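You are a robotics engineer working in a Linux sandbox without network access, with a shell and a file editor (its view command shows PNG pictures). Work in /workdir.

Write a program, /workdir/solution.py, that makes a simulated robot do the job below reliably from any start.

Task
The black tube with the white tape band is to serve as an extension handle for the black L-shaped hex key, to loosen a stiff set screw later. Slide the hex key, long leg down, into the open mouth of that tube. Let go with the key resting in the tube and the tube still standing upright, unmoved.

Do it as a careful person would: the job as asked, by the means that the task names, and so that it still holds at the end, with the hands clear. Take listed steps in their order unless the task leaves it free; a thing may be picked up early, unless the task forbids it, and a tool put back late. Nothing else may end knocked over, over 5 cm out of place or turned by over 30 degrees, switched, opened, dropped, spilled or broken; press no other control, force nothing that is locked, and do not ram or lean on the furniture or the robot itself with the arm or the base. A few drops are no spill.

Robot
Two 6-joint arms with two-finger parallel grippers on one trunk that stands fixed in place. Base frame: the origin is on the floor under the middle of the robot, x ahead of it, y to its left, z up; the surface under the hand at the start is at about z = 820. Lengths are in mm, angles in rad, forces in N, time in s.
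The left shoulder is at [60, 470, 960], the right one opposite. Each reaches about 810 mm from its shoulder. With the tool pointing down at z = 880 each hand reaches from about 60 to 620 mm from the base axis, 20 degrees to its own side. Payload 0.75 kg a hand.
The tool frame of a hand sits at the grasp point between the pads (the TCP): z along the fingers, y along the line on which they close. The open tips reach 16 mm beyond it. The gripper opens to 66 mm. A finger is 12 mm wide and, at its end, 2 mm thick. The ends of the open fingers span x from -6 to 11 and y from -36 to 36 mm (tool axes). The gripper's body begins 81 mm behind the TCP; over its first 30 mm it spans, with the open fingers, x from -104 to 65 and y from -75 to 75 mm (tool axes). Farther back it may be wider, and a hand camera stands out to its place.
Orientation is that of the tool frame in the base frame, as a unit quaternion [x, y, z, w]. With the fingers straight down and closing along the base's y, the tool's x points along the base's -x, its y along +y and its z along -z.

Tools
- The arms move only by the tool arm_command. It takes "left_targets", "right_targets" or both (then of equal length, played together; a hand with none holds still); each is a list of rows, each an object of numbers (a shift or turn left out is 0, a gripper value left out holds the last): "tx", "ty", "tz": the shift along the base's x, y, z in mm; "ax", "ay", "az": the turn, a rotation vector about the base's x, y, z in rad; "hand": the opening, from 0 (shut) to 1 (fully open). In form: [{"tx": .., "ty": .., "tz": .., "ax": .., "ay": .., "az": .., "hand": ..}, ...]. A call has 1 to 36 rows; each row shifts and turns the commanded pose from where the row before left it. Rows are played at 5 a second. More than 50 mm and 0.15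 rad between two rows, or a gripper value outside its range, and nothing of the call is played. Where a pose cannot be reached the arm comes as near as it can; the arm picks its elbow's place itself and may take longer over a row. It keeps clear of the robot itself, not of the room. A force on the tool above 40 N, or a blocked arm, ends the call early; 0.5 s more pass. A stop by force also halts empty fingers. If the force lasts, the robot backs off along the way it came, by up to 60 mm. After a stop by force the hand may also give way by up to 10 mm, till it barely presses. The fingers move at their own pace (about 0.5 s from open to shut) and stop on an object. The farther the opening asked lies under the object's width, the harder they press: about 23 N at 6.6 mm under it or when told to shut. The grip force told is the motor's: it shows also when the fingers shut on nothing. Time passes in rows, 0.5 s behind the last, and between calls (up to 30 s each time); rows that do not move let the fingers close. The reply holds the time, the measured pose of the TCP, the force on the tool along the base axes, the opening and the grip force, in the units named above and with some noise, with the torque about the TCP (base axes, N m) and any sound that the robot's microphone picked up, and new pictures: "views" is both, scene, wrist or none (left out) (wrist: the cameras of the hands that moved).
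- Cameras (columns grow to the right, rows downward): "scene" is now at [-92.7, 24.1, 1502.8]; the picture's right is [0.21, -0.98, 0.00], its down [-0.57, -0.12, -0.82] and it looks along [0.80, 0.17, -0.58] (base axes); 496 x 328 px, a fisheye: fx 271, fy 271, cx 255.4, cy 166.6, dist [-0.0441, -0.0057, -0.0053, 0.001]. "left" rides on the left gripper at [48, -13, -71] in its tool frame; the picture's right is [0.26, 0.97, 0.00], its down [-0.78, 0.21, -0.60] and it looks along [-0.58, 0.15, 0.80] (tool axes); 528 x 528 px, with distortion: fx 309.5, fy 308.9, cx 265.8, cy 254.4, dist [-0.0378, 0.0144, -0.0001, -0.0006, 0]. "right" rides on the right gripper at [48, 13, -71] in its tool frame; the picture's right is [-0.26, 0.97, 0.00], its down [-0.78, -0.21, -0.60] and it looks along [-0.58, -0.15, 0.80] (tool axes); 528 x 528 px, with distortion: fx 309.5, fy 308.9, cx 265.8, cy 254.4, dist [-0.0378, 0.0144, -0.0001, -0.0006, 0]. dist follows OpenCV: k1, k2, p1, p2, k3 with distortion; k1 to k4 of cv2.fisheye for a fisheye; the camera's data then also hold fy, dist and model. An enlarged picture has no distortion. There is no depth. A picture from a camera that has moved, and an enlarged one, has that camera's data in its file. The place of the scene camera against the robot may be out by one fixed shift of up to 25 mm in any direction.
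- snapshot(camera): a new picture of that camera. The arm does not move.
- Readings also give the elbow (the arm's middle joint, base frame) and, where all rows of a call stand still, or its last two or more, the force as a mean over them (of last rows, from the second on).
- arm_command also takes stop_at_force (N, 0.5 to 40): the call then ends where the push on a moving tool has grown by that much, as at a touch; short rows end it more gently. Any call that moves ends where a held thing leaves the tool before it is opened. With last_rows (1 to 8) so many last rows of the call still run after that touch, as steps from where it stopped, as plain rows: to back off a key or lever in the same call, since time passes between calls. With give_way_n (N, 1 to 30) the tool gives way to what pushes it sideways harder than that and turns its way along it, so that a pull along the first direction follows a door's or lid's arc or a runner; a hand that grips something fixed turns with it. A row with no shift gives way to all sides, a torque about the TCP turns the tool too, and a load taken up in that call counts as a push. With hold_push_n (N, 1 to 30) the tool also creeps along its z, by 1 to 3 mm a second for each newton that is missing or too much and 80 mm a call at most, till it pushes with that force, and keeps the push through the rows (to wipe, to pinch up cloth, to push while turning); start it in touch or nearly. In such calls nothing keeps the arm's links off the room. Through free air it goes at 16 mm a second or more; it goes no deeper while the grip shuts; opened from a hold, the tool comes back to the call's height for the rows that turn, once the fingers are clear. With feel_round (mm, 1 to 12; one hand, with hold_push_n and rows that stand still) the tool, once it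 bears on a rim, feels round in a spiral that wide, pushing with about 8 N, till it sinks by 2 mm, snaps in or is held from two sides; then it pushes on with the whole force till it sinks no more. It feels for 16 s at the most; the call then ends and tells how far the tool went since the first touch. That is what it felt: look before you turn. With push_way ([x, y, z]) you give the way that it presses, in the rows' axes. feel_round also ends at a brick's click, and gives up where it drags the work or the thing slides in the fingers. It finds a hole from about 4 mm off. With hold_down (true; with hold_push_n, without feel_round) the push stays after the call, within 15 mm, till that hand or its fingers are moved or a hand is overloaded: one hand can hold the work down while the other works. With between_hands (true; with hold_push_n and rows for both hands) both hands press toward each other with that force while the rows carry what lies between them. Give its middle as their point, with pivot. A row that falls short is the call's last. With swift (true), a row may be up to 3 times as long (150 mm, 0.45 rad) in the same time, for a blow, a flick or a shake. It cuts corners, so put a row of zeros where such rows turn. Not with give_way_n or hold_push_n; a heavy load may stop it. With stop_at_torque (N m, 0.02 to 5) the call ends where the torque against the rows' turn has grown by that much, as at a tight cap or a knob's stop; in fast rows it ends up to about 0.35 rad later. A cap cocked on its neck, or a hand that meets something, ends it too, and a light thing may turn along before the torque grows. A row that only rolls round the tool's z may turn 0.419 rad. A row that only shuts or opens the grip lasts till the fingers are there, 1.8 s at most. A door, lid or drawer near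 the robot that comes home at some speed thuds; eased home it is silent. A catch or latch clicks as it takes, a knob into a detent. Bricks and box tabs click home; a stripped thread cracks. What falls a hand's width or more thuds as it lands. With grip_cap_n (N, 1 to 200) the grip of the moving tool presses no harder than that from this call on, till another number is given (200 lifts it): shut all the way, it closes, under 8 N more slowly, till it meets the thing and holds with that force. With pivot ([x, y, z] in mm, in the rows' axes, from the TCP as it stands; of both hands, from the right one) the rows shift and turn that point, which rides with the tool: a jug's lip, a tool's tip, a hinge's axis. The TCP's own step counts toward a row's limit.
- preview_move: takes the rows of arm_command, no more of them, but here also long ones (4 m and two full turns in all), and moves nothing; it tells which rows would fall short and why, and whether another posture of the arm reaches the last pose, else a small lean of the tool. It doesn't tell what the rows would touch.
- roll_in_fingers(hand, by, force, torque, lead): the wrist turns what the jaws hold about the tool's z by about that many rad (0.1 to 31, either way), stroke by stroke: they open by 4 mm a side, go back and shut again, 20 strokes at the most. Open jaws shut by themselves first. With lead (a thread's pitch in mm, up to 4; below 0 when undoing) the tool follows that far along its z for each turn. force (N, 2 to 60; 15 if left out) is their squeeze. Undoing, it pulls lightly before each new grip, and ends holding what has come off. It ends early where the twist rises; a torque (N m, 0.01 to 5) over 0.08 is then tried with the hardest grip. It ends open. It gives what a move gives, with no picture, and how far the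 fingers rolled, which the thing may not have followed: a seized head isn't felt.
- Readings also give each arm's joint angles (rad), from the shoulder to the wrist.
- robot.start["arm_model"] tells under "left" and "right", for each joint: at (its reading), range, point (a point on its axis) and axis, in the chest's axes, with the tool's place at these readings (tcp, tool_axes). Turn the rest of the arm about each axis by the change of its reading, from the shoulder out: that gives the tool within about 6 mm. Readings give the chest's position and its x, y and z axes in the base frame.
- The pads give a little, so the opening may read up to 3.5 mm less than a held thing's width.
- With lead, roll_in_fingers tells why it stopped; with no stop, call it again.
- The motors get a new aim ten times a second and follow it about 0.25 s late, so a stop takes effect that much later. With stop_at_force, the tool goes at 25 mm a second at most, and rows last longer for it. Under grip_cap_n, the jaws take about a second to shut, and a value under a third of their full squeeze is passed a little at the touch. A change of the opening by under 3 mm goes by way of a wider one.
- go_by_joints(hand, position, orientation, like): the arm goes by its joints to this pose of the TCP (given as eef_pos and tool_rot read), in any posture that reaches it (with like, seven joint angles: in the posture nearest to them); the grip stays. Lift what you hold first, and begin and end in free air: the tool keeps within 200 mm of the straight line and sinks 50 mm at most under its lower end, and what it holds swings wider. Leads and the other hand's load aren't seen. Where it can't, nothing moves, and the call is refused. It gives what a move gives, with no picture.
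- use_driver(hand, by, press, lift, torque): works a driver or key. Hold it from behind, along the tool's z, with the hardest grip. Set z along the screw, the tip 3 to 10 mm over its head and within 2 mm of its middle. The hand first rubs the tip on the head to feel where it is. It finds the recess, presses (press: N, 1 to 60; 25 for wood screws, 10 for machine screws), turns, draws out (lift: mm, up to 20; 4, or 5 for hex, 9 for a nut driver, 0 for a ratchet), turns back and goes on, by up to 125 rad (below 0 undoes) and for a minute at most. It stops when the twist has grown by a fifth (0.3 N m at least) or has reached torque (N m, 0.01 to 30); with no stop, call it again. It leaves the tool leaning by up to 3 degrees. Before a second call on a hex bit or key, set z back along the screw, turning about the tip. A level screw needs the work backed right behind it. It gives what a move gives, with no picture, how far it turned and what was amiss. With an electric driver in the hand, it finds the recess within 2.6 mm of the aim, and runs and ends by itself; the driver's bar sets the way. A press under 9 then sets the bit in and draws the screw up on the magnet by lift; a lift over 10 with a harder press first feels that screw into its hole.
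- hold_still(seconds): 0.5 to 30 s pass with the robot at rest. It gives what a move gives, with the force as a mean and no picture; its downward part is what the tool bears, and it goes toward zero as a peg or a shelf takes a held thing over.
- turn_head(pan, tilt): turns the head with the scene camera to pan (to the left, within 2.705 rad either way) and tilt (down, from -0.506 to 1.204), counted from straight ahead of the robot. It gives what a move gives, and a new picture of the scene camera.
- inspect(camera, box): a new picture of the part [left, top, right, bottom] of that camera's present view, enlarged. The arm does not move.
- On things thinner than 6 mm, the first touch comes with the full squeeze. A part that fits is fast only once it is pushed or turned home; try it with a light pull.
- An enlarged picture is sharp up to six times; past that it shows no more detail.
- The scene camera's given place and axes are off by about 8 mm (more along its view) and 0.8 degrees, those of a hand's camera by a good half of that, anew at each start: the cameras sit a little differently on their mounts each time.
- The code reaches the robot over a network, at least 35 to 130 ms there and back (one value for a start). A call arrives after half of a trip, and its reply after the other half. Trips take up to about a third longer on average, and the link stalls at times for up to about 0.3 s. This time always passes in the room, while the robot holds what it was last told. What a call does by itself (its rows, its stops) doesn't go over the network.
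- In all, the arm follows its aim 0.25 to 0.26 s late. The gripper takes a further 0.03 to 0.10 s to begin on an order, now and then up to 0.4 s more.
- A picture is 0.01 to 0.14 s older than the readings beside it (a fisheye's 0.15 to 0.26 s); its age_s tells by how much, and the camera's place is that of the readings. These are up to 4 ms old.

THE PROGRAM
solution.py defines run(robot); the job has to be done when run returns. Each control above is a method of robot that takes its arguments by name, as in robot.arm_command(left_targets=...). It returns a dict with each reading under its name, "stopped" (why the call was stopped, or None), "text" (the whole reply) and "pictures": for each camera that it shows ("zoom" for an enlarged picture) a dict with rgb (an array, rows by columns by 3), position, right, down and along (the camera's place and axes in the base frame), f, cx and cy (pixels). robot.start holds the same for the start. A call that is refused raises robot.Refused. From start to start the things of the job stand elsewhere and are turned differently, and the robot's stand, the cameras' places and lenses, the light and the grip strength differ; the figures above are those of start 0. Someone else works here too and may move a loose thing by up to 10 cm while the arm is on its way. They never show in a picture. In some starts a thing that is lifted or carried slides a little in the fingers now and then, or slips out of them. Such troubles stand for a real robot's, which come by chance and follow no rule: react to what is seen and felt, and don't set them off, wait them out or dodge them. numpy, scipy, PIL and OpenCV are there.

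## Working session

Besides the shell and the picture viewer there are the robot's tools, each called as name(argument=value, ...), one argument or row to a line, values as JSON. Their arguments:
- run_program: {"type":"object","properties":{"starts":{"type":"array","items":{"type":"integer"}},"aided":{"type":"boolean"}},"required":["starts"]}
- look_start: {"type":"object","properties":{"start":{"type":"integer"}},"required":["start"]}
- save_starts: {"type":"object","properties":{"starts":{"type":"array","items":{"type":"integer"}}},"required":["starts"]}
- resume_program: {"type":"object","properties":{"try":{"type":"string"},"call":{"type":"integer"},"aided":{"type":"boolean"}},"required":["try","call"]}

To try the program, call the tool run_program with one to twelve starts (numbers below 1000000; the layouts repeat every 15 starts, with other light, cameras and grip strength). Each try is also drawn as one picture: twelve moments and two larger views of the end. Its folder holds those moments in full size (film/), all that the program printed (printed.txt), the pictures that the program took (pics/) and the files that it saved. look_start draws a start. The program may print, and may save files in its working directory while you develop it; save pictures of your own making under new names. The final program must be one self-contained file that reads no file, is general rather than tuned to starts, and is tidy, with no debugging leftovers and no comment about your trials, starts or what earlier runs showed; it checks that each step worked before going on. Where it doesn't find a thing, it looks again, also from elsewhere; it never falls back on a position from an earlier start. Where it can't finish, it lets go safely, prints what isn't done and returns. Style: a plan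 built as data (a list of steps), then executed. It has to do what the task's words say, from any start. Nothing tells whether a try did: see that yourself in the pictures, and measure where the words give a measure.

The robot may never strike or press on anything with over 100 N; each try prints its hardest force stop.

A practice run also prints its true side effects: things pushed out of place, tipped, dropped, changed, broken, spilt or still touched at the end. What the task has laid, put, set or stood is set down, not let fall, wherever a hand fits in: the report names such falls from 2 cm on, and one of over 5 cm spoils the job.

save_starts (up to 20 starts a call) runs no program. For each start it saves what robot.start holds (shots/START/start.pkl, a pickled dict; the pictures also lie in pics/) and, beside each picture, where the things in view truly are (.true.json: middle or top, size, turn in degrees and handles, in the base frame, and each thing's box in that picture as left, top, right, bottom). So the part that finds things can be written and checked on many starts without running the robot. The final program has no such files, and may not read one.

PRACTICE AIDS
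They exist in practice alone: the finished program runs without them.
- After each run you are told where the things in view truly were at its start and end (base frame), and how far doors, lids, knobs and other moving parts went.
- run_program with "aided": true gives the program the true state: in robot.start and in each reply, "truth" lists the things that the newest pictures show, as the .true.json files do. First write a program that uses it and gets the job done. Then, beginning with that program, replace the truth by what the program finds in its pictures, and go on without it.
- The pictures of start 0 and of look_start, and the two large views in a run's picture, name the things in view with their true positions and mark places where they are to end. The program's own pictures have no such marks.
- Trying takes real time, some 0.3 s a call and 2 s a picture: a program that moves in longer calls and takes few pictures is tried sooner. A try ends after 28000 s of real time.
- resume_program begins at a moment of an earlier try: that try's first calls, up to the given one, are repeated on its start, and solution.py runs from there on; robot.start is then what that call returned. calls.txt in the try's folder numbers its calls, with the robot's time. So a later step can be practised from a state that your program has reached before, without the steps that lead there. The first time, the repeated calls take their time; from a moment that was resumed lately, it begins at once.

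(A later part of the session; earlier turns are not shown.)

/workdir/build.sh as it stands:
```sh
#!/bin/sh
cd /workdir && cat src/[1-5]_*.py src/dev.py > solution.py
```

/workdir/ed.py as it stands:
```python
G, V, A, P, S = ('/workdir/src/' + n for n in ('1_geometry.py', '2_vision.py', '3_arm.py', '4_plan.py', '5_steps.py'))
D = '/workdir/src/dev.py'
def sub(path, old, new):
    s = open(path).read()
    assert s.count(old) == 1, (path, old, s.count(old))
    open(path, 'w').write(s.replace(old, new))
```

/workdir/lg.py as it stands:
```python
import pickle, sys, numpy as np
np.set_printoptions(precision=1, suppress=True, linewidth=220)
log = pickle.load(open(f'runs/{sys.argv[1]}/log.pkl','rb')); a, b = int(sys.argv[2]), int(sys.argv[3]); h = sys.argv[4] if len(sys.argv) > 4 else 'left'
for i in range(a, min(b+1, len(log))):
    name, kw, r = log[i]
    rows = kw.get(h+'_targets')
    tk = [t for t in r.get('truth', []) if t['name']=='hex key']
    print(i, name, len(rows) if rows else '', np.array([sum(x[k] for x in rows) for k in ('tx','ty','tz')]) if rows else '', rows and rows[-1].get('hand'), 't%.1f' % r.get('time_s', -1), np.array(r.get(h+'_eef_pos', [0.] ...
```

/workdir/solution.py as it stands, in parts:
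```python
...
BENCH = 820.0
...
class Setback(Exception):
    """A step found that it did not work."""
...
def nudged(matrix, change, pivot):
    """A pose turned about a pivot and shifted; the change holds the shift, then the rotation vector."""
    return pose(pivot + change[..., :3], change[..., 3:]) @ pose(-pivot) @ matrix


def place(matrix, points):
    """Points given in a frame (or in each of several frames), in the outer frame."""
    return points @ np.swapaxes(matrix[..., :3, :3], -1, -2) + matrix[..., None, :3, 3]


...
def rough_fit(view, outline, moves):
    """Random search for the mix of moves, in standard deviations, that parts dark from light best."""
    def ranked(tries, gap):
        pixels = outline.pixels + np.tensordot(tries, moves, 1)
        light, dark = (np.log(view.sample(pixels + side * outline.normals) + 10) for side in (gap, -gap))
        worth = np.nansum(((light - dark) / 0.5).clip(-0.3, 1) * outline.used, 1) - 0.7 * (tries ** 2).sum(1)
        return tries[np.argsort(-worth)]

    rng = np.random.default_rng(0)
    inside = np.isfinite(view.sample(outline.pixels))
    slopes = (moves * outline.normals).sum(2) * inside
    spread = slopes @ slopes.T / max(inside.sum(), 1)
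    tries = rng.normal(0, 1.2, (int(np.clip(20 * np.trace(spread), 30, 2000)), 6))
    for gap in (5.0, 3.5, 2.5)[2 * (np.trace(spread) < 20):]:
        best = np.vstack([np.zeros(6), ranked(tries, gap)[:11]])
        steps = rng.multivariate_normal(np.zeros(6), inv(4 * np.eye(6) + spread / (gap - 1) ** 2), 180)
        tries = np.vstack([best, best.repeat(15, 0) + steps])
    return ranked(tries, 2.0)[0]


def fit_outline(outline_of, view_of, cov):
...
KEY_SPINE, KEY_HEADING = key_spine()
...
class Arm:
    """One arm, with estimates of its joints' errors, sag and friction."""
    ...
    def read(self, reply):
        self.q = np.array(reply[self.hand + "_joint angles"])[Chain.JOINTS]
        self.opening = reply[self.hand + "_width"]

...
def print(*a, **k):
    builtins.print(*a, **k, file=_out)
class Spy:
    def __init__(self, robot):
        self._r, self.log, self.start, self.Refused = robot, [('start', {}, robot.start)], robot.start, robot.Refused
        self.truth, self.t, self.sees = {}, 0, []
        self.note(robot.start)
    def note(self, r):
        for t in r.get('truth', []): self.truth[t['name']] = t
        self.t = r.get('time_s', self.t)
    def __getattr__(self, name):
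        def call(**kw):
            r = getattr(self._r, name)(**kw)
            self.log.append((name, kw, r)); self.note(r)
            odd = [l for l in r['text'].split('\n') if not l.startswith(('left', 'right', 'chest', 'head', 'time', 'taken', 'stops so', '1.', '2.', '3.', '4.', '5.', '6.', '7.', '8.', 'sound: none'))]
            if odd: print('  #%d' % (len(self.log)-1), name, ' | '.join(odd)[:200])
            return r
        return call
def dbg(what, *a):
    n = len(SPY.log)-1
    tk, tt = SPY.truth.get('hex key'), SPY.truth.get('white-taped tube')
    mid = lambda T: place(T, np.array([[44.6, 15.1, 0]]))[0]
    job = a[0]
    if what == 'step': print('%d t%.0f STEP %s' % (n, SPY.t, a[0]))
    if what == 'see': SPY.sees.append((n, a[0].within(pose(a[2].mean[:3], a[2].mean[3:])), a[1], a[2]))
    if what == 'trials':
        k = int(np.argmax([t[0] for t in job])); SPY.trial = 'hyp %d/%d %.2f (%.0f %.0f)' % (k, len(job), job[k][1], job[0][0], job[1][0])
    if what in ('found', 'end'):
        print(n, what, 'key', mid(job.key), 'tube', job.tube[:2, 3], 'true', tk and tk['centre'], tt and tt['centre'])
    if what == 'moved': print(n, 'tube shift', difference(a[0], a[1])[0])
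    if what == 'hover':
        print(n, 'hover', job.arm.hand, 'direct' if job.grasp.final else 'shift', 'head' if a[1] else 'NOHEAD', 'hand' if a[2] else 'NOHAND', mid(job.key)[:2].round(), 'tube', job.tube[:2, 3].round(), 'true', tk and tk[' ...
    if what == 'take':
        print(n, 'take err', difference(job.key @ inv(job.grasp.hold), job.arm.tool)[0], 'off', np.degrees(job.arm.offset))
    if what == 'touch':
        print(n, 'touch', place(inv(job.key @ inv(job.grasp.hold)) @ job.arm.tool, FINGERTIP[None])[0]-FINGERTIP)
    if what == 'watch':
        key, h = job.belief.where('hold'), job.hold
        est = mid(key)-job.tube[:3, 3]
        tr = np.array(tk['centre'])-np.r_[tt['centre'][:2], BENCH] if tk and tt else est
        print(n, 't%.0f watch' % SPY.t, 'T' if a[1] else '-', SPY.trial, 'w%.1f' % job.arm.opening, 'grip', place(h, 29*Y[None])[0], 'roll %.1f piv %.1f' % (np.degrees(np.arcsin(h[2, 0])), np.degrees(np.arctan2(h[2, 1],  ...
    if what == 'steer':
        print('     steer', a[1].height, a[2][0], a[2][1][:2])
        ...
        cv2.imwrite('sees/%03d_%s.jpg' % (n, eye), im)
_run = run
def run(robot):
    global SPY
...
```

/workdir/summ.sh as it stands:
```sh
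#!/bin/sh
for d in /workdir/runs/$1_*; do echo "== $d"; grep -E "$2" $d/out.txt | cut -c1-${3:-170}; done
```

View /workdir/tmp/m.png

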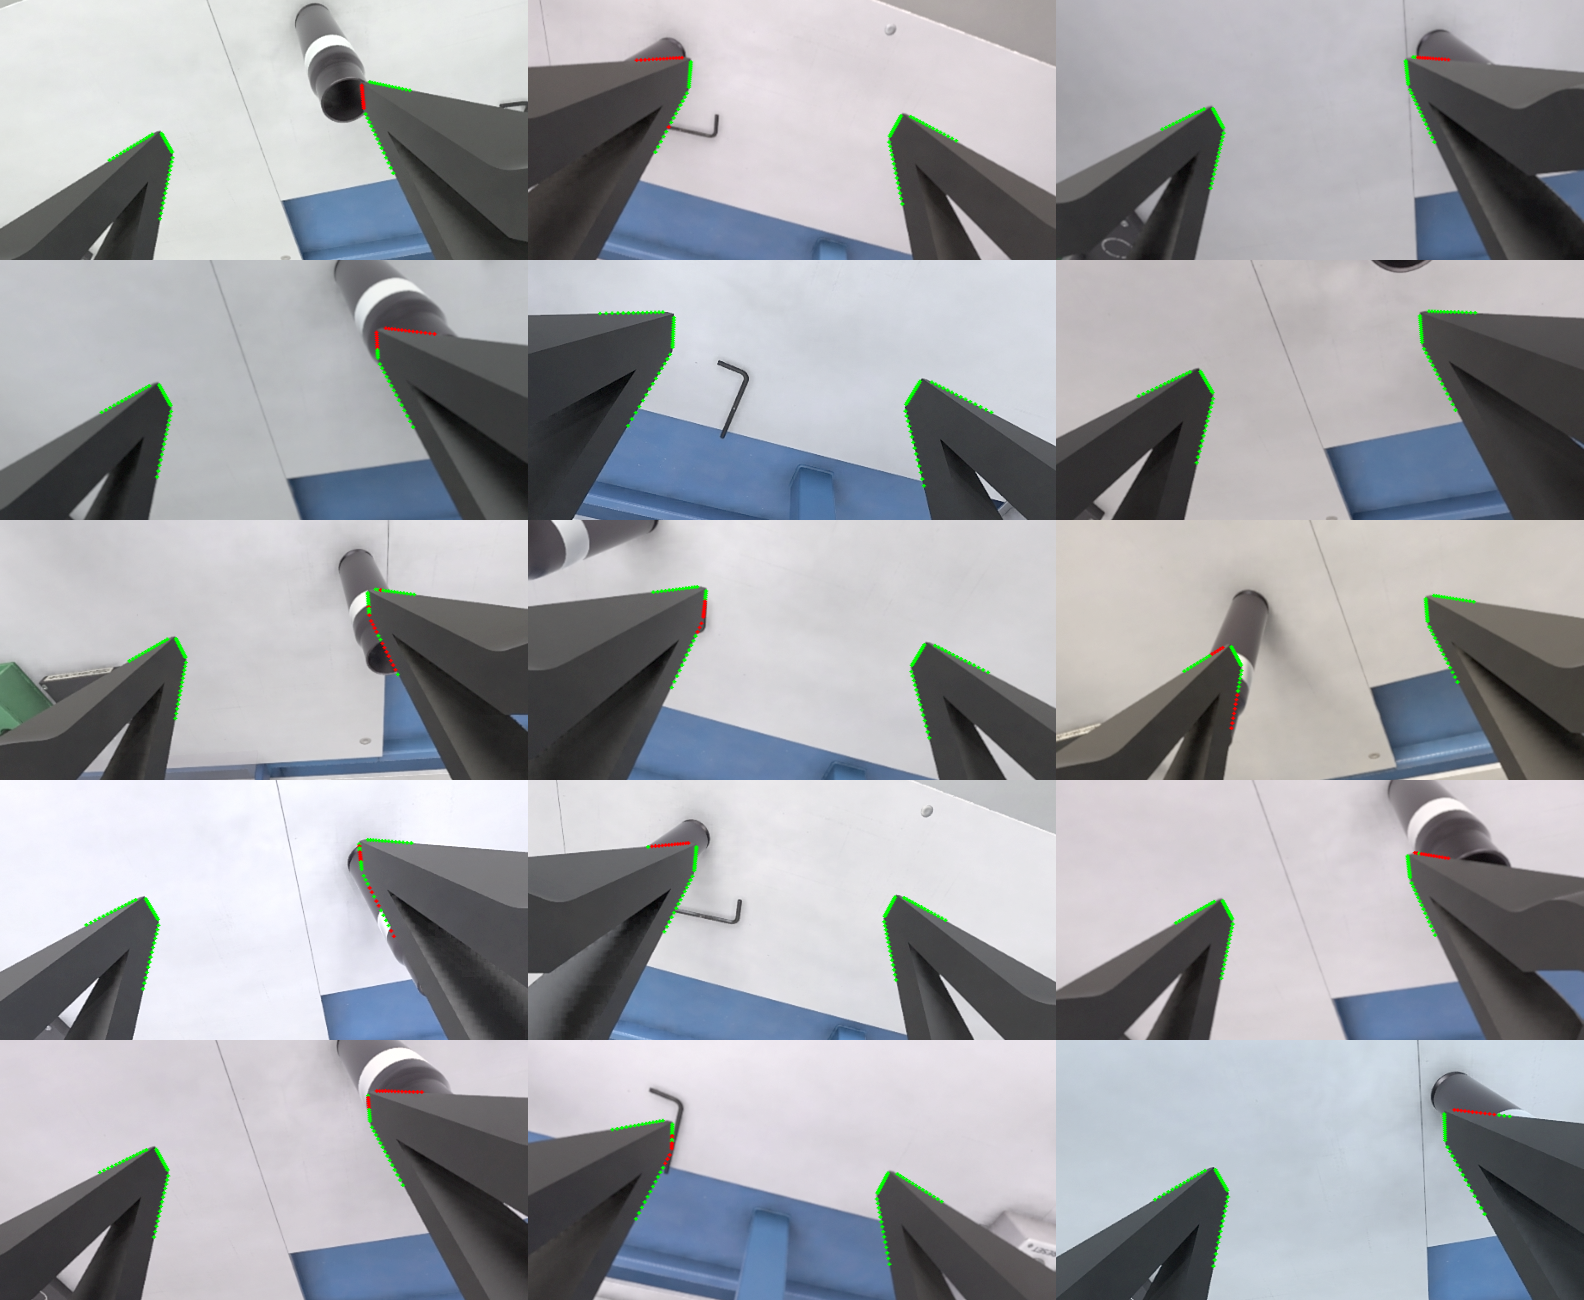

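```bash
cd /workdir && awk '{printf "%s:%s:%s ", $1,$2,substr($4,1,3)} NR==175{exit}' runs/018_start20/calls.txt; echo; ls runs/018_start20/pics | grep png | head -120 | tr '\n' ' '; sed -n 20,30p runs/018_start20/calls.txt
```

```text
1:1.5:tur 2:4.1:arm 3:4.9:go_ 4:9.9:arm 5:10.7:go_ 6:10.8:ins 7:10.9:ins 8:18.1:arm 9:18.1:sna 10:18.2:ins 11:18.5:ins 12:21.2:arm 13:22.4:arm 14:22.5:ins 15:22.6:sna 16:24.0:arm 17:24.1:sna 18:25.5:arm 19:25.6:sna 20:27.0:arm 21:28.2:arm 22:29.6:arm 23:31.1:arm 24:31.9:arm 25:33.1:arm 26:35.1:arm 27:36.1:arm 28:41.9:arm 29:42.7:go_ 30:42.8:ins 31:42.8:ins 32:50.3:arm 33:50.3:sna 34:50.4:ins 35:50.6:ins 36:53.3:arm 37:54.5:arm 38:54.5:ins 39:54.7:sna 40:56.1:arm 41:56.2:sna 42:57.6:arm 43:57.7:sna 44:59.1:arm 45:60.2:arm 46:61.4:arm 47:62.2:arm 48:63.3:arm 49:65.3:arm 50:65.4:sna 51:65.4:ins 52:68.8:arm 53:71.0:arm 54:72.2:arm 55:78.0:arm 56:78.7:go_ 57:78.8:ins 58:78.9:ins 59:86.6:arm 60:86.6:sna 61:86.7:ins 62:86.9:ins 63:89.5:arm 64:90.4:arm 65:90.5:ins 66:90.6:sna 67:92.0:arm 68:92.1:sna 69:93.5:arm 70:93.6:sna 71:95.0:arm 72:96.2:arm 73:97.1:arm 74:98.2:arm 75:100.2:arm 76:100.3:sna 77:100.3:ins 78:103.8:arm 79:105.8:arm 80:107.0:arm 81:112.9:arm 82:113.7:go_ 83:113.8:ins 84:113.8:ins 85:120.9:arm 86:121.0:sna 87:121.0:ins 88:121.2:ins 89:123.8:arm 90:124.8:arm 91:124.8:ins 92:124.9:sna 93:126.4:arm 94:126.4:sna 95:127.8:arm 96:128.8:arm 97:128.8:sna 98:130.2:arm 99:131.4:arm 100:132.2:arm 101:133.4:arm 102:135.4:arm 103:135.5:sna 104:135.5:ins 105:138.5:arm 106:138.5:sna 107:138.6:ins 108:140.3:arm 109:141.7:arm 110:142.4:arm 111:143.6:arm 112:145.6:arm 113:149.5:arm 114:149.6:sna 115:149.6:ins 116:149.8:ins 117:152.4:arm 118:153.4:arm 119:153.5:ins 120:153.6:sna 121:155.0:arm 122:155.1:sna 123:156.5:arm 124:156.6:sna 125:158.0:arm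 126:159.2:arm 127:159.9:arm 128:161.1:arm 129:163.1:arm 130:163.2:sna 131:163.2:ins 132:166.0:arm 133:168.0:arm 134:169.1:arm 135:172.2:arm 136:173.0:go_ 137:173.1:ins 138:173.1:ins 139:181.7:arm 140:181.7:sna 141:181.8:ins 142:182.1:ins 143:185.0:arm 144:185.9:arm 145:186.0:ins 146:186.1:sna 147:187.8:arm 148:188.0:sna 149:189.4:arm 150:189.6:sna 151:191.0:arm 152:191.9:arm 153:192.7:arm 154:193.9:arm 155:195.9:arm 156:195.9:sna 157:196.0:ins 158:200.4:arm 159:202.6:arm 160:203.8:arm 161:208.3:arm 162:209.1:go_ 163:209.2:ins 164:209.3:ins 165:216.5:arm 166:216.5:sna 167:216.6:ins 168:216.8:ins 169:219.6:arm 170:220.6:arm 171:220.6:ins 172:220.8:sna 173:222.4:arm 174:222.5:sna 175:223.9:arm 
000_left.png 000_right.png 000_scene.png 001_scene.png 007_zoom.png 008_zoom.png 011_left.png 012_zoom.png 013_zoom.png 016_zoom.png 017_left.png 020_left.png 022_left.png 036_zoom.png 037_zoom.png 040_left.png 041_zoom.png 042_zoom.png 045_zoom.png 046_left.png 049_left.png 051_left.png 059_left.png 060_zoom.png 068_zoom.png 069_zoom.png 072_left.png 073_zoom.png 074_zoom.png 077_zoom.png 078_left.png 081_left.png 083_left.png 090_left.png 091_zoom.png 099_zoom.png 100_zoom.png 103_left.png 104_zoom.png 105_zoom.png 108_zoom.png 109_left.png 111_left.png 115_left.png 122_left.png 123_zoom.png 125_left.png 126_zoom.png 134_left.png 135_zoom.png 136_zoom.png 140_zoom.png 141_left.png 143_left.png 145_left.png 152_left.png 153_zoom.png 160_zoom.png 161_zoom.png 164_left.png 165_zoom.png 166_zoom.png 169_zoom.png 170_left.png 172_left.png 174_left.png 181_left.png 182_zoom.png 189_zoom.png 190_zoom.png 193_left.png 194_zoom.png 195_zoom.png 198_zoom.png 199_left.png 201_left.png 203_left.png 210_left.png 211_zoom.png 218_zoom.png 219_zoom.png 220_zoom.png 221_zoom.png 222_zoom.png 223_zoom.png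 224_zoom.png 225_zoom.png 226_zoom.png 227_zoom.png 228_zoom.png 229_zoom.png 231_left.png 234_left.png 236_left.png 239_right.png 242_right.png 244_right.png 246_zoom.png 247_zoom.png 248_zoom.png 249_zoom.png 250_zoom.png 251_zoom.png 252_zoom.png 253_zoom.png 254_zoom.png 255_zoom.png 256_zoom.png 257_zoom.png 260_left.png 262_left.png 264_left.png 268_right.png 270_right.png 272_right.png 274_zoom.png 275_zoom.png 276_zoom.png 277_zoom.png 278_zoom.png 20 27.0 s arm_command
21 28.2 s arm_command
22 29.6 s arm_command
23 31.1 s arm_command
24 31.9 s arm_command
25 33.1 s arm_command
26 35.1 s arm_command
27 36.1 s arm_command
28 41.9 s arm_command
29 42.7 s go_by_joints
30 42.8 s inspect
```

View /workdir/runs/018_start20/film.png

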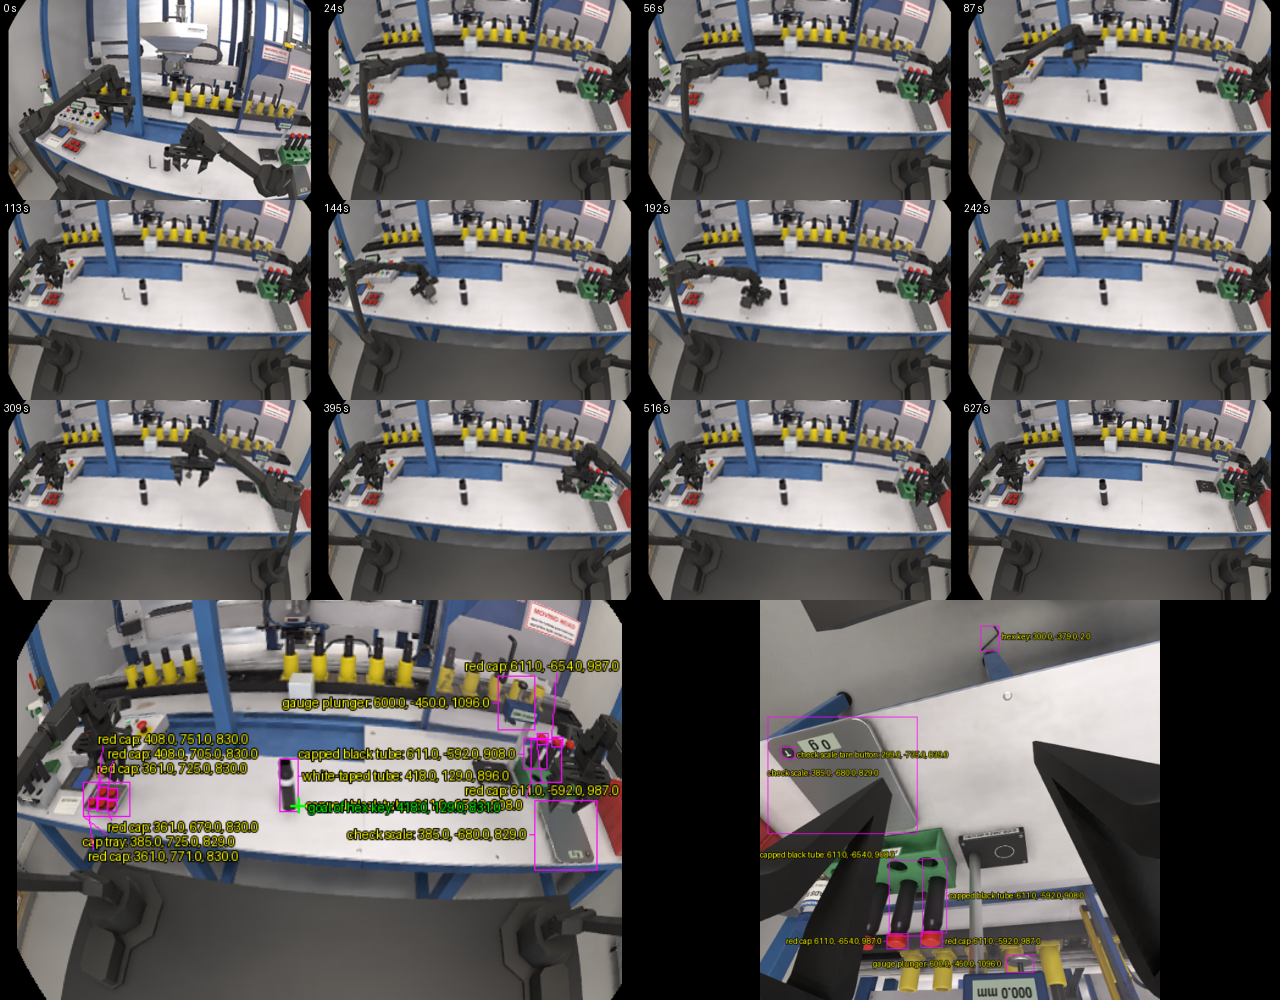

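```bash
cd /workdir && python - <<'EOF'
import cv2, numpy as np
d='runs/018_start20/pics/'
ims=[]
for n in ['022','059','090','122','125','152','181','210']:
    im=cv2.imread(d+n+'_left.png'); im=(255*(im/255)**.6).astype('uint8')
    im=cv2.resize(im[70:290,150:370],(390,390),interpolation=cv2.INTER_CUBIC); cv2.putText(im,n,(5,20),0,.7,(0,0,255),2); ims.append(im)
cv2.imwrite('tmp/m.png',np.vstack([np.hstack(ims[:4]),np.hstack(ims[4:])]))
EOF
python lg.py 019_start20 19 35
```

```text
19 arm_command 2 [ 4.3  0.7 16.1] None t27.4 [471.8 236.3 840.6] F [10.4 -6.9 -3.4] w 17.9 0.0 ([447.0, 214.0, 822.0], None, 0) [] 
20 snapshot   None t-1.0 [0.] F [0.] w None None ([447.0, 214.0, 822.0], None, 0) [] 
21 arm_command 4 [ -4.    0.1 -26.2] None t28.9 [472.6 235.8 835.2] F [-0.7 -0.2 14.1] w 18.5 2.3 ([447.0, 214.0, 822.0], None, 0) [] 
22 arm_command 3 [ 0.2  0.2 -2. ] None t30.0 [472.7 235.8 835.1] F [ 1.2 -1.3 16.6] w 18.9 2.0 ([447.0, 214.0, 822.0], None, 0) [] 
23 arm_command 1 [ 4.1 -2.9 15.7] None t30.8 [472.5 235.8 835.3] F [-3.9  1.   0.8] w 18.6 0.7 ([447.0, 214.0, 822.0], None, 0) [] 
24 arm_command 2 [0. 0. 0.] 0.0 t31.9 [472.9 235.7 835.4] F [-2.6  2.7 -0.7] w 4.4 33.1 ([447.0, 214.0, 823.0], None, 0) [] 
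25 arm_command 7 [ 3.  -0.8 49.2] None t33.9 [473.6 235.7 870.5] F [ 0.   0.1 -8.9] w 4.4 32.9 ([448.0, 214.0, 858.0], None, 0) [] 
26 snapshot   None t-1.0 [0.] F [0.] w None None ([448.0, 214.0, 858.0], None, 0) [] 
27 inspect   None t-1.0 [0.] F [0.] w None None ([448.0, 214.0, 858.0], None, 0) [] 
28 arm_command 7 [-87.4  49.5 -10.3] None t37.4 [390.2 283.9 870.9] F [12.6 -7.  -3.5] w 4.4 33.0 ([357.0, 270.0, 858.0], None, 0) [] 
29 snapshot   None t-1.0 [0.] F [0.] w None None ([357.0, 270.0, 858.0], None, 0) [] 
30 inspect   None t-1.0 [0.] F [0.] w None None ([357.0, 271.0, 859.0], None, 0) [] 
31 arm_command 4 [ -3.5   4.2 -42.9] None t39.3 [388.9 285.6 842. ] F [ 1.  -3.4  6. ] w 4.4 32.4 ([356.0, 272.0, 829.0], None, 0) [] 
32 arm_command 4 [ -0.1  -0.1 -10.7] None t40.6 [388.5 285.6 835.3] F [ 0.2 -0.4 14.6] w 4.4 33.1 ([356.0, 273.0, 823.0], None, 0) [] 
33 arm_command 3 [-0. -0. -2.] None t41.9 [389.3 285.6 835.2] F [ 1.4 -1.8 19.3] w 4.4 32.6 ([357.0, 272.0, 823.0], None, 0) [] 
34 arm_command 1 [ 4.6 -2.8 15.1] None t42.7 [389.4 285.4 835.4] F [-4.3  0.  -3.7] w 4.4 33.1 ([357.0, 272.0, 823.0], None, 0) [] 
35 arm_command 2 [0. 0. 0.] 0.2727272727272727 t43.7 [389.8 286.  835.7] F [-1.5  0.3 -3.7] w 18.5 0.0 ([357.0, 272.0, 822.0], None, 0) [] 
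```

View /workdir/tmp/m.png

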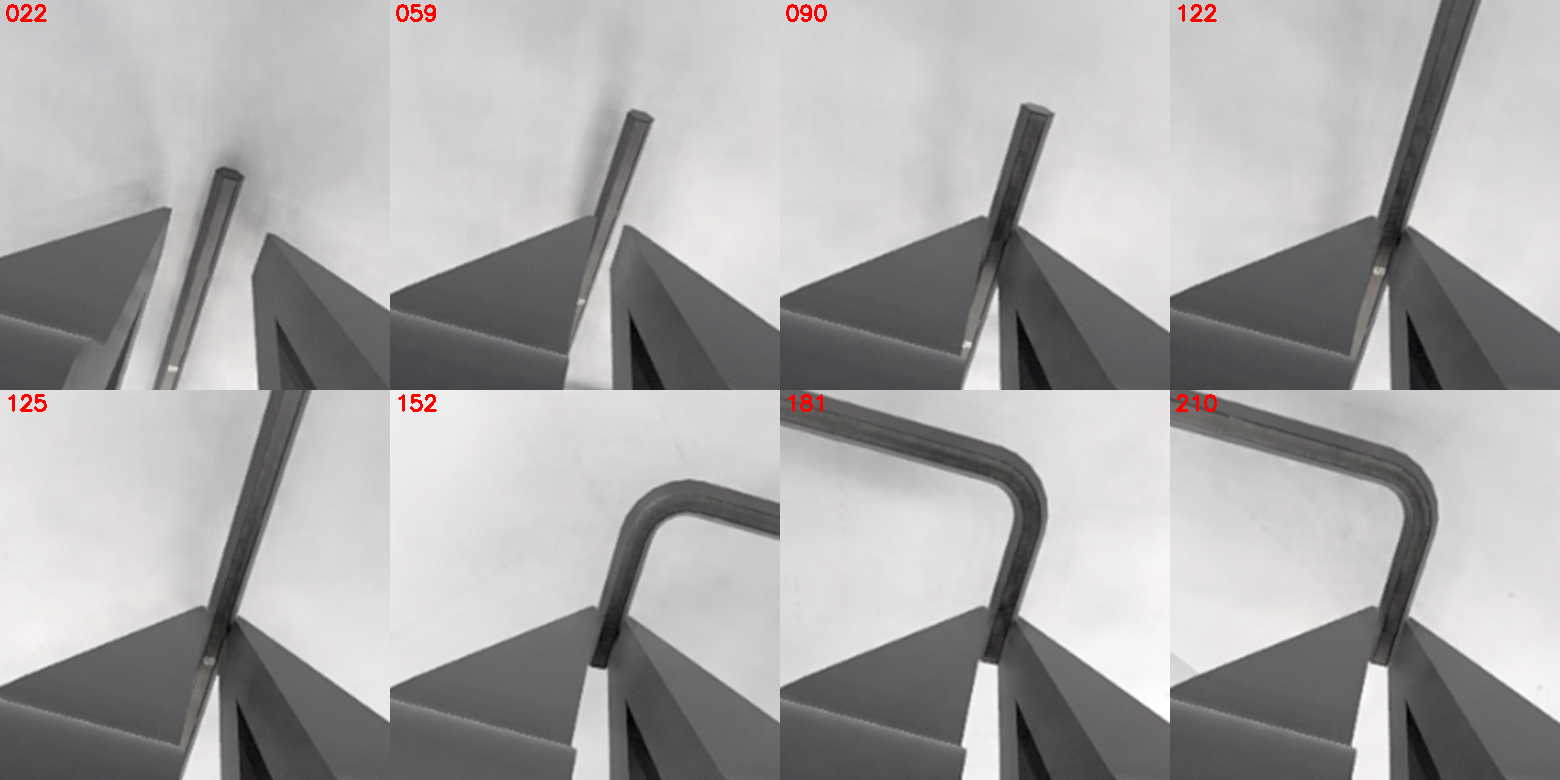

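```bash
cd /workdir && python - <<'EOF'
from ed import *
sub(D, '''        def call(**kw):
''', '''        def call(**kw):
            if name == 'arm_command': self.meddle(kw)
''')
sub(D, '''    def __getattr__(self, name):
''', '''    def meddle(self, kw):
        job = self.job
        if not job or not job.arm or job.hold is None or not job.arm.holds_key or self.drops >= TEST.get('drops', 0): return
        rows = kw.get(job.arm.hand + '_targets')
        if self.step not in TEST.get('steps', ['hang the key beside the tube']) or not rows or len(rows) < TEST.get('least', 10) or 'hand' in rows[0]: return
        k = int(self.rng.uniform(*TEST.get('share', (0.3, 1)))*(len(rows)-2))
        T = job.arm.tool
        for x in rows[:k+1]: T = nudged(T, np.array([x[n] for n in ('tx', 'ty', 'tz', 'ax', 'ay', 'az')]), T[:3, 3])
        rows[k]['hand'] = TEST.get('open', 9)/66; rows[k+1]['hand'] = 0; del rows[k+3:]
        job.arm.told = self.told0
        for x in rows: job.arm.told = nudged(job.arm.told, np.array([x[n] for n in ('tx', 'ty', 'tz', 'ax', 'ay', 'az')]), job.arm.told[:3, 3])
        key = T @ job.hold; self.drops += 1
        self.dropped = place(key, np.array([[44.6, 15.1, 0]]))[0]
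        print('DROP at', self.dropped, 'low %.0f' % (place(key, KEY_SPINE)[:, 2].min()-BENCH), 'tool down %.0f' % np.degrees(np.arccos(-T[2, 2])), 'leg down %.0f' % np.degrees(np.arcsin(-key[2, 0])))
        self.cut = True
    def __getattr__(self, name):
''')
sub(D, '''            return r
        return call
''', '''            if self.cut:
                self.cut = False; self.job.arm.read(r); print('   after: w', self.job.arm.opening)
                raise Setback('test drop')
            return r
        return call
''')
sub(D, '''        self.truth, self.t, self.sees = {}, 0, []
''', '''        self.truth, self.t, self.sees = {}, 0, []
        self.job = self.step = self.dropped = None; self.drops = 0; self.cut = False; self.rng = np.random.default_rng()
''')
sub(D, '''    if what == 'step': print('%d t%.0f STEP %s' % (n, SPY.t, a[0]))
''', '''    if what == 'step': print('%d t%.0f STEP %s' % (n, SPY.t, a[0])); SPY.step = a[0]
    if what == 'found':
        SPY.job = job
        if SPY.dropped is not None and tk: print('LANDED', np.array(tk['centre'])-SPY.dropped, 'dist %.0f' % norm((np.array(tk['centre'])-SPY.dropped)[:2])); SPY.dropped = None
''')
sub(D, '''_run = run
''', '''_command = Arm.command
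def command(self, *a, **k):
    SPY.told0 = self.told
    return _command(self, *a, **k)
Arm.command = command
TEST = {}
_run = run
''')
EOF
./build.sh; cat >> solution.py <<'EOF'
TEST = dict(drops=6)
MOST_SETBACKS = 14
EOF
```

```text
(no output)
```

run_program(
  starts=[23,101,105,109],
  aided=true,
)

```text
start 23: the program ran to its end; ended at 72 s after 61 calls; force stops 0; side effects: none; picture: runs/023_start23/film.png
truly, at the start (base frame, mm): hex key middle [514.0, 182.0, 822.0], turned 173.0 degrees; short tube top [322.0, -21.0, 831.0], turned 92.0 degrees; white-taped tube middle [322.0, -21.0, 896.0], turned 92.0 degrees
truly, at the end (base frame, mm): hex key middle [327.0, -7.0, 822.0], turned -160.0 degrees; short tube top [322.0, -21.0, 831.0], turned 93.0 degrees; gauge plunger middle [550.0, -500.0, 1096.0], slid to -0.0 (shut 0.0, open 45.0); red cap middle [311.0, 629.0, 830.0], turned -90.0 degrees; red cap middle [358.0, 655.0, 830.0], turned -90.0 degrees; red cap middle [311.0, 675.0, 830.0], turned -90.0 degrees; cap tray middle [335.0, 675.0, 829.0], turned -90.0 degrees; red cap middle [358.0, 701.0, 830.0], turned -90.0 degrees; red cap middle [311.0, 721.0, 830.0], turned -90.0 degrees; red cap middle [561.0, -642.0, 987.0], turned -90.0 degrees; check scale middle [335.0, -730.0, 829.0], turned -90.0 degrees; capped black tube middle [561.0, -642.0, 908.0], turned -90.0 degrees; red cap middle [561.0, -704.0, 987.0], turned -20.0 degrees; rubber stamp middle [440.0, 772.0, 859.0], turned -90.0 degrees; emergency stop button middle [607.0, 640.0, 905.0], slid to 0.0 (shut 0.0, open 8.0); capped black tube middle [561.0, -704.0, 908.0], turned -20.0 degrees
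truly, parts that move: emergency stop button slides from 0 (shut) to 8 (open) mm: 0 at the start, 0 to 0 on the way, 0 at the end; gauge plunger slides from 0 (shut) to 45 (open) mm: -0 at the start, -0 to -0 on the way, -0 at the end; check scale tare button slides from 0 (shut) to 2 (open) mm: -0 at the start, -0 to -0 on the way, -0 at the end; reset button slides from 0 (shut) to 4 (open) mm: -0 at the start, -0 to -0 on the way, -0 at the end

start 101: the program ran to its end; ended at 93 s after 72 calls; force stops 0; side effects: none; picture: runs/023_start101/film.png
truly, at the start (base frame, mm): hex key middle [318.0, 104.0, 822.0], turned 74.0 degrees; short tube top [506.0, -20.0, 831.0], turned 172.0 degrees; white-taped tube middle [506.0, -20.0, 896.0], turned 172.0 degrees; gauge plunger middle [550.0, -450.0, 1096.0], slid to -0.0 (shut 0.0, open 45.0)
truly, at the end (base frame, mm): hex key middle [526.0, -13.0, 822.0], turned -176.0 degrees; short tube top [506.0, -20.0, 831.0], turned 172.0 degrees; gauge plunger middle [550.0, -450.0, 1096.0], slid to -0.0 (shut 0.0, open 45.0); red cap middle [311.0, 679.0, 830.0], turned -90.0 degrees; red cap middle [561.0, -592.0, 987.0], turned -90.0 degrees; check scale middle [335.0, -680.0, 829.0], turned -90.0 degrees; red cap middle [358.0, 705.0, 830.0], turned -90.0 degrees; red cap middle [311.0, 725.0, 830.0], turned -90.0 degrees; cap tray middle [335.0, 725.0, 829.0], turned -90.0 degrees; red cap middle [561.0, -654.0, 987.0], turned -20.0 degrees; capped black tube middle [561.0, -592.0, 908.0], turned -90.0 degrees; red cap middle [358.0, 751.0, 830.0], turned -90.0 degrees; red cap middle [311.0, 771.0, 830.0], turned -90.0 degrees; capped black tube middle [561.0, -654.0, 908.0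], turned -20.0 degrees; green tube rack middle [530.0, -685.0, 850.0], turned -90.0 degrees
truly, parts that move: gauge plunger slides from 0 (shut) to 45 (open) mm: -0 at the start, -0 to -0 on the way, -0 at the end; reset button slides from 0 (shut) to 4 (open) mm: -0 at the start, -0 to -0 on the way, -0 at the end

start 105: the program ran to its end; ended at 96 s after 103 calls; force stops 0; side effects: none; picture: runs/023_start105/film.png
truly, at the start (base frame, mm): hex key middle [345.0, 95.0, 822.0], turned -23.0 degrees; short tube top [427.0, -85.0, 831.0], turned 129.0 degrees; white-taped tube middle [427.0, -85.0, 896.0], turned 129.0 degrees
truly, at the end (base frame, mm): short tube top [427.0, -85.0, 831.0], turned 129.0 degrees; gauge plunger middle [600.0, -500.0, 1096.0], slid to -0.0 (shut 0.0, open 45.0); check scale middle [385.0, -730.0, 829.0], turned -90.0 degrees; red cap middle [611.0, -642.0, 987.0], turned -90.0 degrees; check scale tare button middle [299.0, -785.0, 839.0], slid to -0.0 (shut 0.0, open 2.0); capped black tube middle [611.0, -642.0, 908.0], turned -90.0 degrees; white-taped tube middle [427.0, -85.0, 896.0], turned 129.0 degrees
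truly, parts that move: reset button slides from 0 (shut) to 4 (open) mm: -0 at the start, -0 to -0 on the way, -0 at the end; cycle button slides from 0 (shut) to 4 (open) mm: -0 at the start, -0 to -0 on the way, -0 at the end; gauge plunger slides from 0 (shut) to 45 (open) mm: -0 at the start, -0 to -0 on the way, -0 at the end; check scale tare button slides from 0 (shut) to 2 (open) mm: -0 at the start, -0 to -0 on the way, -0 at the end

start 109: the program ran to its end; ended at 641 s after 414 calls; force stops 0; side effects: none; picture: runs/023_start109/film.png
truly, at the start (base frame, mm): hex key middle [381.0, 233.0, 822.0], turned -31.0 degrees; short tube top [539.0, -46.0, 831.0], turned -85.0 degrees; white-taped tube middle [539.0, -46.0, 896.0], turned -85.0 degrees; red cap middle [361.0, 629.0, 830.0], turned -90.0 degrees; red cap middle [408.0, 655.0, 830.0], turned -90.0 degrees; reset button middle [576.0, 632.0, 883.0], slid to -0.0 (shut 0.0, open 4.0)
truly, at the end (base frame, mm): short tube top [539.0, -46.0, 831.0], turned -85.0 degrees; red cap middle [361.0, 629.0, 830.0], turned -90.0 degrees; red cap middle [361.0, 675.0, 830.0], turned -90.0 degrees; red cap middle [408.0, 655.0, 830.0], turned -90.0 degrees; gauge plunger middle [600.0, -500.0, 1096.0], slid to -0.0 (shut 0.0, open 45.0); cap tray middle [385.0, 675.0, 829.0], turned -90.0 degrees; red cap middle [361.0, 721.0, 830.0], turned -90.0 degrees; red cap middle [408.0, 701.0, 830.0], turned -90.0 degrees; check scale middle [385.0, -730.0, 829.0], turned -90.0 degrees; check scale tare button middle [299.0, -785.0, 839.0], slid to -0.0 (shut 0.0, open 2.0); red cap middle [611.0, -642.0, 987.0], turned -90.0 degrees; capped black tube middle [611.0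, -642.0, 908.0], turned -90.0 degrees; red cap middle [611.0, -704.0, 987.0], turned -20.0 degrees
truly, parts that move: reset button slides from 0 (shut) to 4 (open) mm: -0 at the start, -0 to -0 on the way, -0 at the end; gauge plunger slides from 0 (shut) to 45 (open) mm: -0 at the start, -0 to -0 on the way, -0 at the end; cycle button slides from 0 (shut) to 4 (open) mm: -0 at the start, -0 to -0 on the way, -0 at the end; check scale tare button slides from 0 (shut) to 2 (open) mm: -0 at the start, -0 to -0 on the way, -0 at the end
```

```bash
cd /workdir && ./summ.sh 023 "DROP|LANDED|after|Setback|Done|Not done|#|hover .*NO|Error" 200
```

```text
== /workdir/runs/023_start101
DROP at [391.2  98.9 883.2] low 46 tool down 35 leg down -14
   after: w 0.2
Setback at 'hang the key beside the tube': test drop.
LANDED [  1.8 -41.9 -61.2] dist 42
DROP at [440.9  25.3 996.6] low 130 tool down 92 leg down 77
  #53 arm_command heard: thud
   after: w 0.1
Setback at 'hang the key beside the tube': test drop.
LANDED [  85.1  -38.3 -174.6] dist 93
Done: the key hangs in the upright tube.
== /workdir/runs/023_start105
Setback at 'close in on the key': the key has been moved.
DROP at [391.6  12.8 939.4] low 79 tool down 82 leg down 77
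  #41 arm_command stopped in row 12 (left hand): the held thing left the tool; the commanded pose is now the measured one
   after: w 0.2
Setback at 'hang the key beside the tube': test drop.
LANDED [  12.4  100.2 -117.4] dist 101
Setback at 'take the key': a finger stands on the key.
73 hover left direct head NOHAND [411. 117.] tube [432. -81.] true [404.0, 113.0] [427.0, -85.0]
77 hover left direct head NOHAND [411. 117.] tube [432. -81.] true [404.0, 113.0] [427.0, -85.0]
81 hover left direct head NOHAND [411. 117.] tube [432. -81.] true [404.0, 113.0] [427.0, -85.0]
85 hover left direct head NOHAND [411. 117.] tube [432. -81.] true [404.0, 113.0] [427.0, -85.0]
89 hover left direct head NOHAND [411. 117.] tube [432. -81.] true [404.0, 113.0] [427.0, -85.0]
Setback at 'hover over the key': the hand did not get over the key.
Setback at 'find the tube and the key': no clear way was found.
Setback at 'free the hands': no clear way was found.
Setback at 'free the hands': no clear way was found.
Setback at 'free the hands': no clear way was found.
Setback at 'free the hands': no clear way was found.
Setback at 'free the hands': no clear way was found.
Setback at 'free the hands': no clear way was found.
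Setback at 'free the hands': no clear way was found.
Setback at 'free the hands': no clear way was found.
Setback at 'free the hands': no clear way was found.
Setback at 'free the hands': no clear way was found.
Not done: the key is not known to rest in the tube; gave up at 'free the hands'.
== /workdir/runs/023_start109
DROP at [475.7  26.3 951.4] low 88 tool down 87 leg down 85
  #26 arm_command heard: thud
   after: w 0.0
Setback at 'hang the key beside the tube': test drop.
LANDED [ 175.3   77.7 -169.4] dist 192
Setback at 'check the result': the key was not found.
Setback at 'find the tube and the key': the key was not found.
Setback at 'find the tube and the key': the key was not found.
Setback at 'find the tube and the key': the key was not found.
Setback at 'find the tube and the key': the key was not found.
Setback at 'find the tube and the key': the key was not found.
Setback at 'find the tube and the key': the key was not found.
Setback at 'find the tube and the key': the key was not found.
Setback at 'find the tube and the key': the key was not found.
Setback at 'find the tube and the key': the key was not found.
Setback at 'find the tube and the key': the key was not found.
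Setback at 'find the tube and the key': the key was not found.
Setback at 'find the tube and the key': the key was not found.
Setback at 'find the tube and the key': the key was not found.
Not done: the key is not known to rest in the tube; gave up at 'find the tube and the key'.
== /workdir/runs/023_start23
DROP at [338.6  68.6 916.7] low 51 tool down 80 leg down 77
  #30 arm_command heard: thud, thud
   after: w 0.2
Setback at 'hang the key beside the tube': test drop.
LANDED [-11.6 -75.6 -94.7] dist 76
Setback at 'hover over the key': the key cannot be taken where it lies.
Setback at 'hover over the key': the key cannot be taken where it lies.
Setback at 'hover over the key': the key cannot be taken where it lies.
Setback at 'hover over the key': the key cannot be taken where it lies.
Setback at 'hover over the key': the key cannot be taken where it lies.
Setback at 'hover over the key': the key cannot be taken where it lies.
Setback at 'hover over the key': the key cannot be taken where it lies.
Setback at 'hover over the key': the key cannot be taken where it lies.
Setback at 'hover over the key': the key cannot be taken where it lies.
Setback at 'hover over the key': the key cannot be taken where it lies.
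Setback at 'hover over the key': the key cannot be taken where it lies.
Setback at 'hover over the key': the key cannot be taken where it lies.
Setback at 'hover over the key': the key cannot be taken where it lies.
Setback at 'hover over the key': the key cannot be taken where it lies.
Not done: the key is not known to rest in the tube; gave up at 'hover over the key'.
```

```bash
cd /workdir && tail -22 runs/023_start101/out.txt | cut -c1-150; ls runs/023_start101/sees | tail -8 | tr '\n' ' '; echo; sed -n '/DROP/,$p' runs/023_start109/out.txt | head -12 | cut -c1-150;  ls runs/023_start109/sees | head -30 | tr '\n' ' '; echo; sed -n '/DROP/,$p' runs/023_start105/out.txt | head -32 | cut -c1-150; ls runs/023_start105/sees | tail -32 | tr '\n' ' '
python - <<'EOF'
import cv2, numpy as np
for n in ['059','090','122','152']:
    im=cv2.imread(f'/workdir/runs/018_start20/pics/{n}_left.png').mean(2)
    print(n, [int(im[r, 230:300][np.argmax(np.diff(im[r,230:300]))]) for r in (230,)], 'right finger edge col', [240+int(np.argmin(np.diff(im[r,240:300]))) for r in (222,226,230,240,250)])
EOF
```

```text
33 found key [392.7  56.6 822.5] tube [505.8 -21. ] true [393.0, 57.0, 822.0] [506.0, -20.0, 896.0]
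33 t49 STEP hover over the key
37 hover left direct head hand [393.  57.] tube [506. -21.] true [393.0, 57.0] [506.0, -20.0]
37 t56 STEP close in on the key
46 take err [ 1.1 -0.4  9.2] off [ 0.7 -0.1 -0.  -1.3 -0.1 -0.6]
46 t64 STEP take the key
47 touch [-0.2  0.9 -0.4]
52 t69 watch - hyp 0/2 1.00 (75 71) w4.4 grip [ 3.2  0.1 14.3] roll 0.9 piv -0.3 e-t [ 0.1  0.5 -0.9] tilt 1 1
52 t69 STEP shift the key if it lies awkwardly
52 t69 STEP hang the key beside the tube
DROP at [440.9  25.3 996.6] low 130 tool down 92 leg down 77
  #53 arm_command heard: thud
   after: w 0.1
Setback at 'hang the key beside the tube': test drop.
53 t75 STEP free the hands
56 t84 STEP find the tube and the key
LANDED [  85.1  -38.3 -174.6] dist 93
59 found key [518.1 -32.6 929.5] tube [516.8  -8.9] true [526.0, -13.0, 822.0] [506.0, -20.0, 896.0]
59 t84 STEP check the result
60 tube shift [-0.6 -0.2  0. ]
72 end key [525.  -25.6 928.7] tube [521.7  -1.8] true [526.0, -13.0, 822.0] [506.0, -20.0, 896.0]
Done: the key hangs in the upright tube.
052_head.jpg 052_left.jpg 058_head.jpg 059_head.jpg 060_head.jpg 062_head.jpg 063_head.jpg 072_head.jpg 
DROP at [475.7  26.3 951.4] low 88 tool down 87 leg down 85
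  #26 arm_command heard: thud
   after: w 0.0
Setback at 'hang the key beside the tube': test drop.
26 t38 STEP free the hands
29 t48 STEP find the tube and the key
LANDED [ 175.3   77.7 -169.4] dist 192
50 found key [540.2 -33.1 928.4] tube [545.6 -39. ] true [651.0, 104.0, 782.0] [539.0, -46.0, 896.0]
50 t75 STEP check the result
51 tube shift [-0.7  0.1  0.2]
Setback at 'check the result': the key was not found.
75 t115 STEP free the hands
007_head.jpg 010_head.jpg 010_left.jpg 011_head.jpg 011_left.jpg 014_head.jpg 015_left.jpg 017_left.jpg 019_left.jpg 025_head.jpg 025_left.jpg 031_head.jpg 032_head.jpg 041_head.jpg 043_left.jpg 045_left.jpg 047_left.jpg 050_right.jpg 051_head.jpg 061_head.jpg 071_right.jpg 073_right.jpg 075_right.jpg 078_head.jpg 079_head.jpg 088_head.jpg 090_left.jpg 092_left.jpg 094_left.jpg 097_right.jpg 
DROP at [391.6  12.8 939.4] low 79 tool down 82 leg down 77
  #41 arm_command stopped in row 12 (left hand): the held thing left the tool; the commanded pose is now the measured one
   after: w 0.2
Setback at 'hang the key beside the tube': test drop.
41 t48 STEP free the hands
44 t52 STEP find the tube and the key
LANDED [  12.4  100.2 -117.4] dist 101
46 found key [410.4 117.1 822.3] tube [432.2 -81.1] true [404.0, 113.0, 822.0] [427.0, -85.0, 896.0]
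46 t52 STEP hover over the key
50 hover left direct head hand [410. 117.] tube [432. -81.] true [404.0, 113.0] [427.0, -85.0]
50 t55 STEP close in on the key
64 take err [-29.4 -46.5  61.9] off [-0.  -0.   0.1 -0.7 -1.8  1.4]
64 t65 STEP take the key
66 touch [ 60.3  35.7 -67. ]
Setback at 'take the key': a finger stands on the key.
66 t67 STEP free the hands
67 t68 STEP find the tube and the key
69 found key [411.1 117.4 822.3] tube [432.8 -80.8] true [404.0, 113.0, 822.0] [427.0, -85.0, 896.0]
69 t68 STEP hover over the key
73 hover left direct head NOHAND [411. 117.] tube [432. -81.] true [404.0, 113.0] [427.0, -85.0]
77 hover left direct head NOHAND [411. 117.] tube [432. -81.] true [404.0, 113.0] [427.0, -85.0]
81 hover left direct head NOHAND [411. 117.] tube [432. -81.] true [404.0, 113.0] [427.0, -85.0]
85 hover left direct head NOHAND [411. 117.] tube [432. -81.] true [404.0, 113.0] [427.0, -85.0]
89 hover left direct head NOHAND [411. 117.] tube [432. -81.] true [404.0, 113.0] [427.0, -85.0]
Setback at 'hover over the key': the hand did not get over the key.
89 t85 STEP free the hands
91 t89 STEP find the tube and the key
Setback at 'find the tube and the key': no clear way was found.
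103 t89 STEP free the hands
Setback at 'free the hands': no clear way was found.
103 t89 STEP free the hands
Setback at 'free the hands': no clear way was found.
049_head.jpg 049_left.jpg 050_head.jpg 050_left.jpg 053_head.jpg 054_left.jpg 059_left.jpg 064_left.jpg 069_head.jpg 072_head.jpg 072_left.jpg 073_head.jpg 073_left.jpg 076_head.jpg 076_left.jpg 077_head.jpg 077_left.jpg 080_head.jpg 080_left.jpg 081_head.jpg 081_left.jpg 084_head.jpg 084_left.jpg 085_head.jpg 085_left.jpg 088_head.jpg 088_left.jpg 089_head.jpg 089_left.jpg 093_head.jpg 094_head.jpg 103_head.jpg 059 [100] right finger edge col [273, 273, 273, 273, 274]
090 [40] right finger edge col [261, 269, 272, 272, 272]
122 [46] right finger edge col [270, 269, 272, 272, 273]
152 [104] right finger edge col [263, 262, 272, 272, 272]
```

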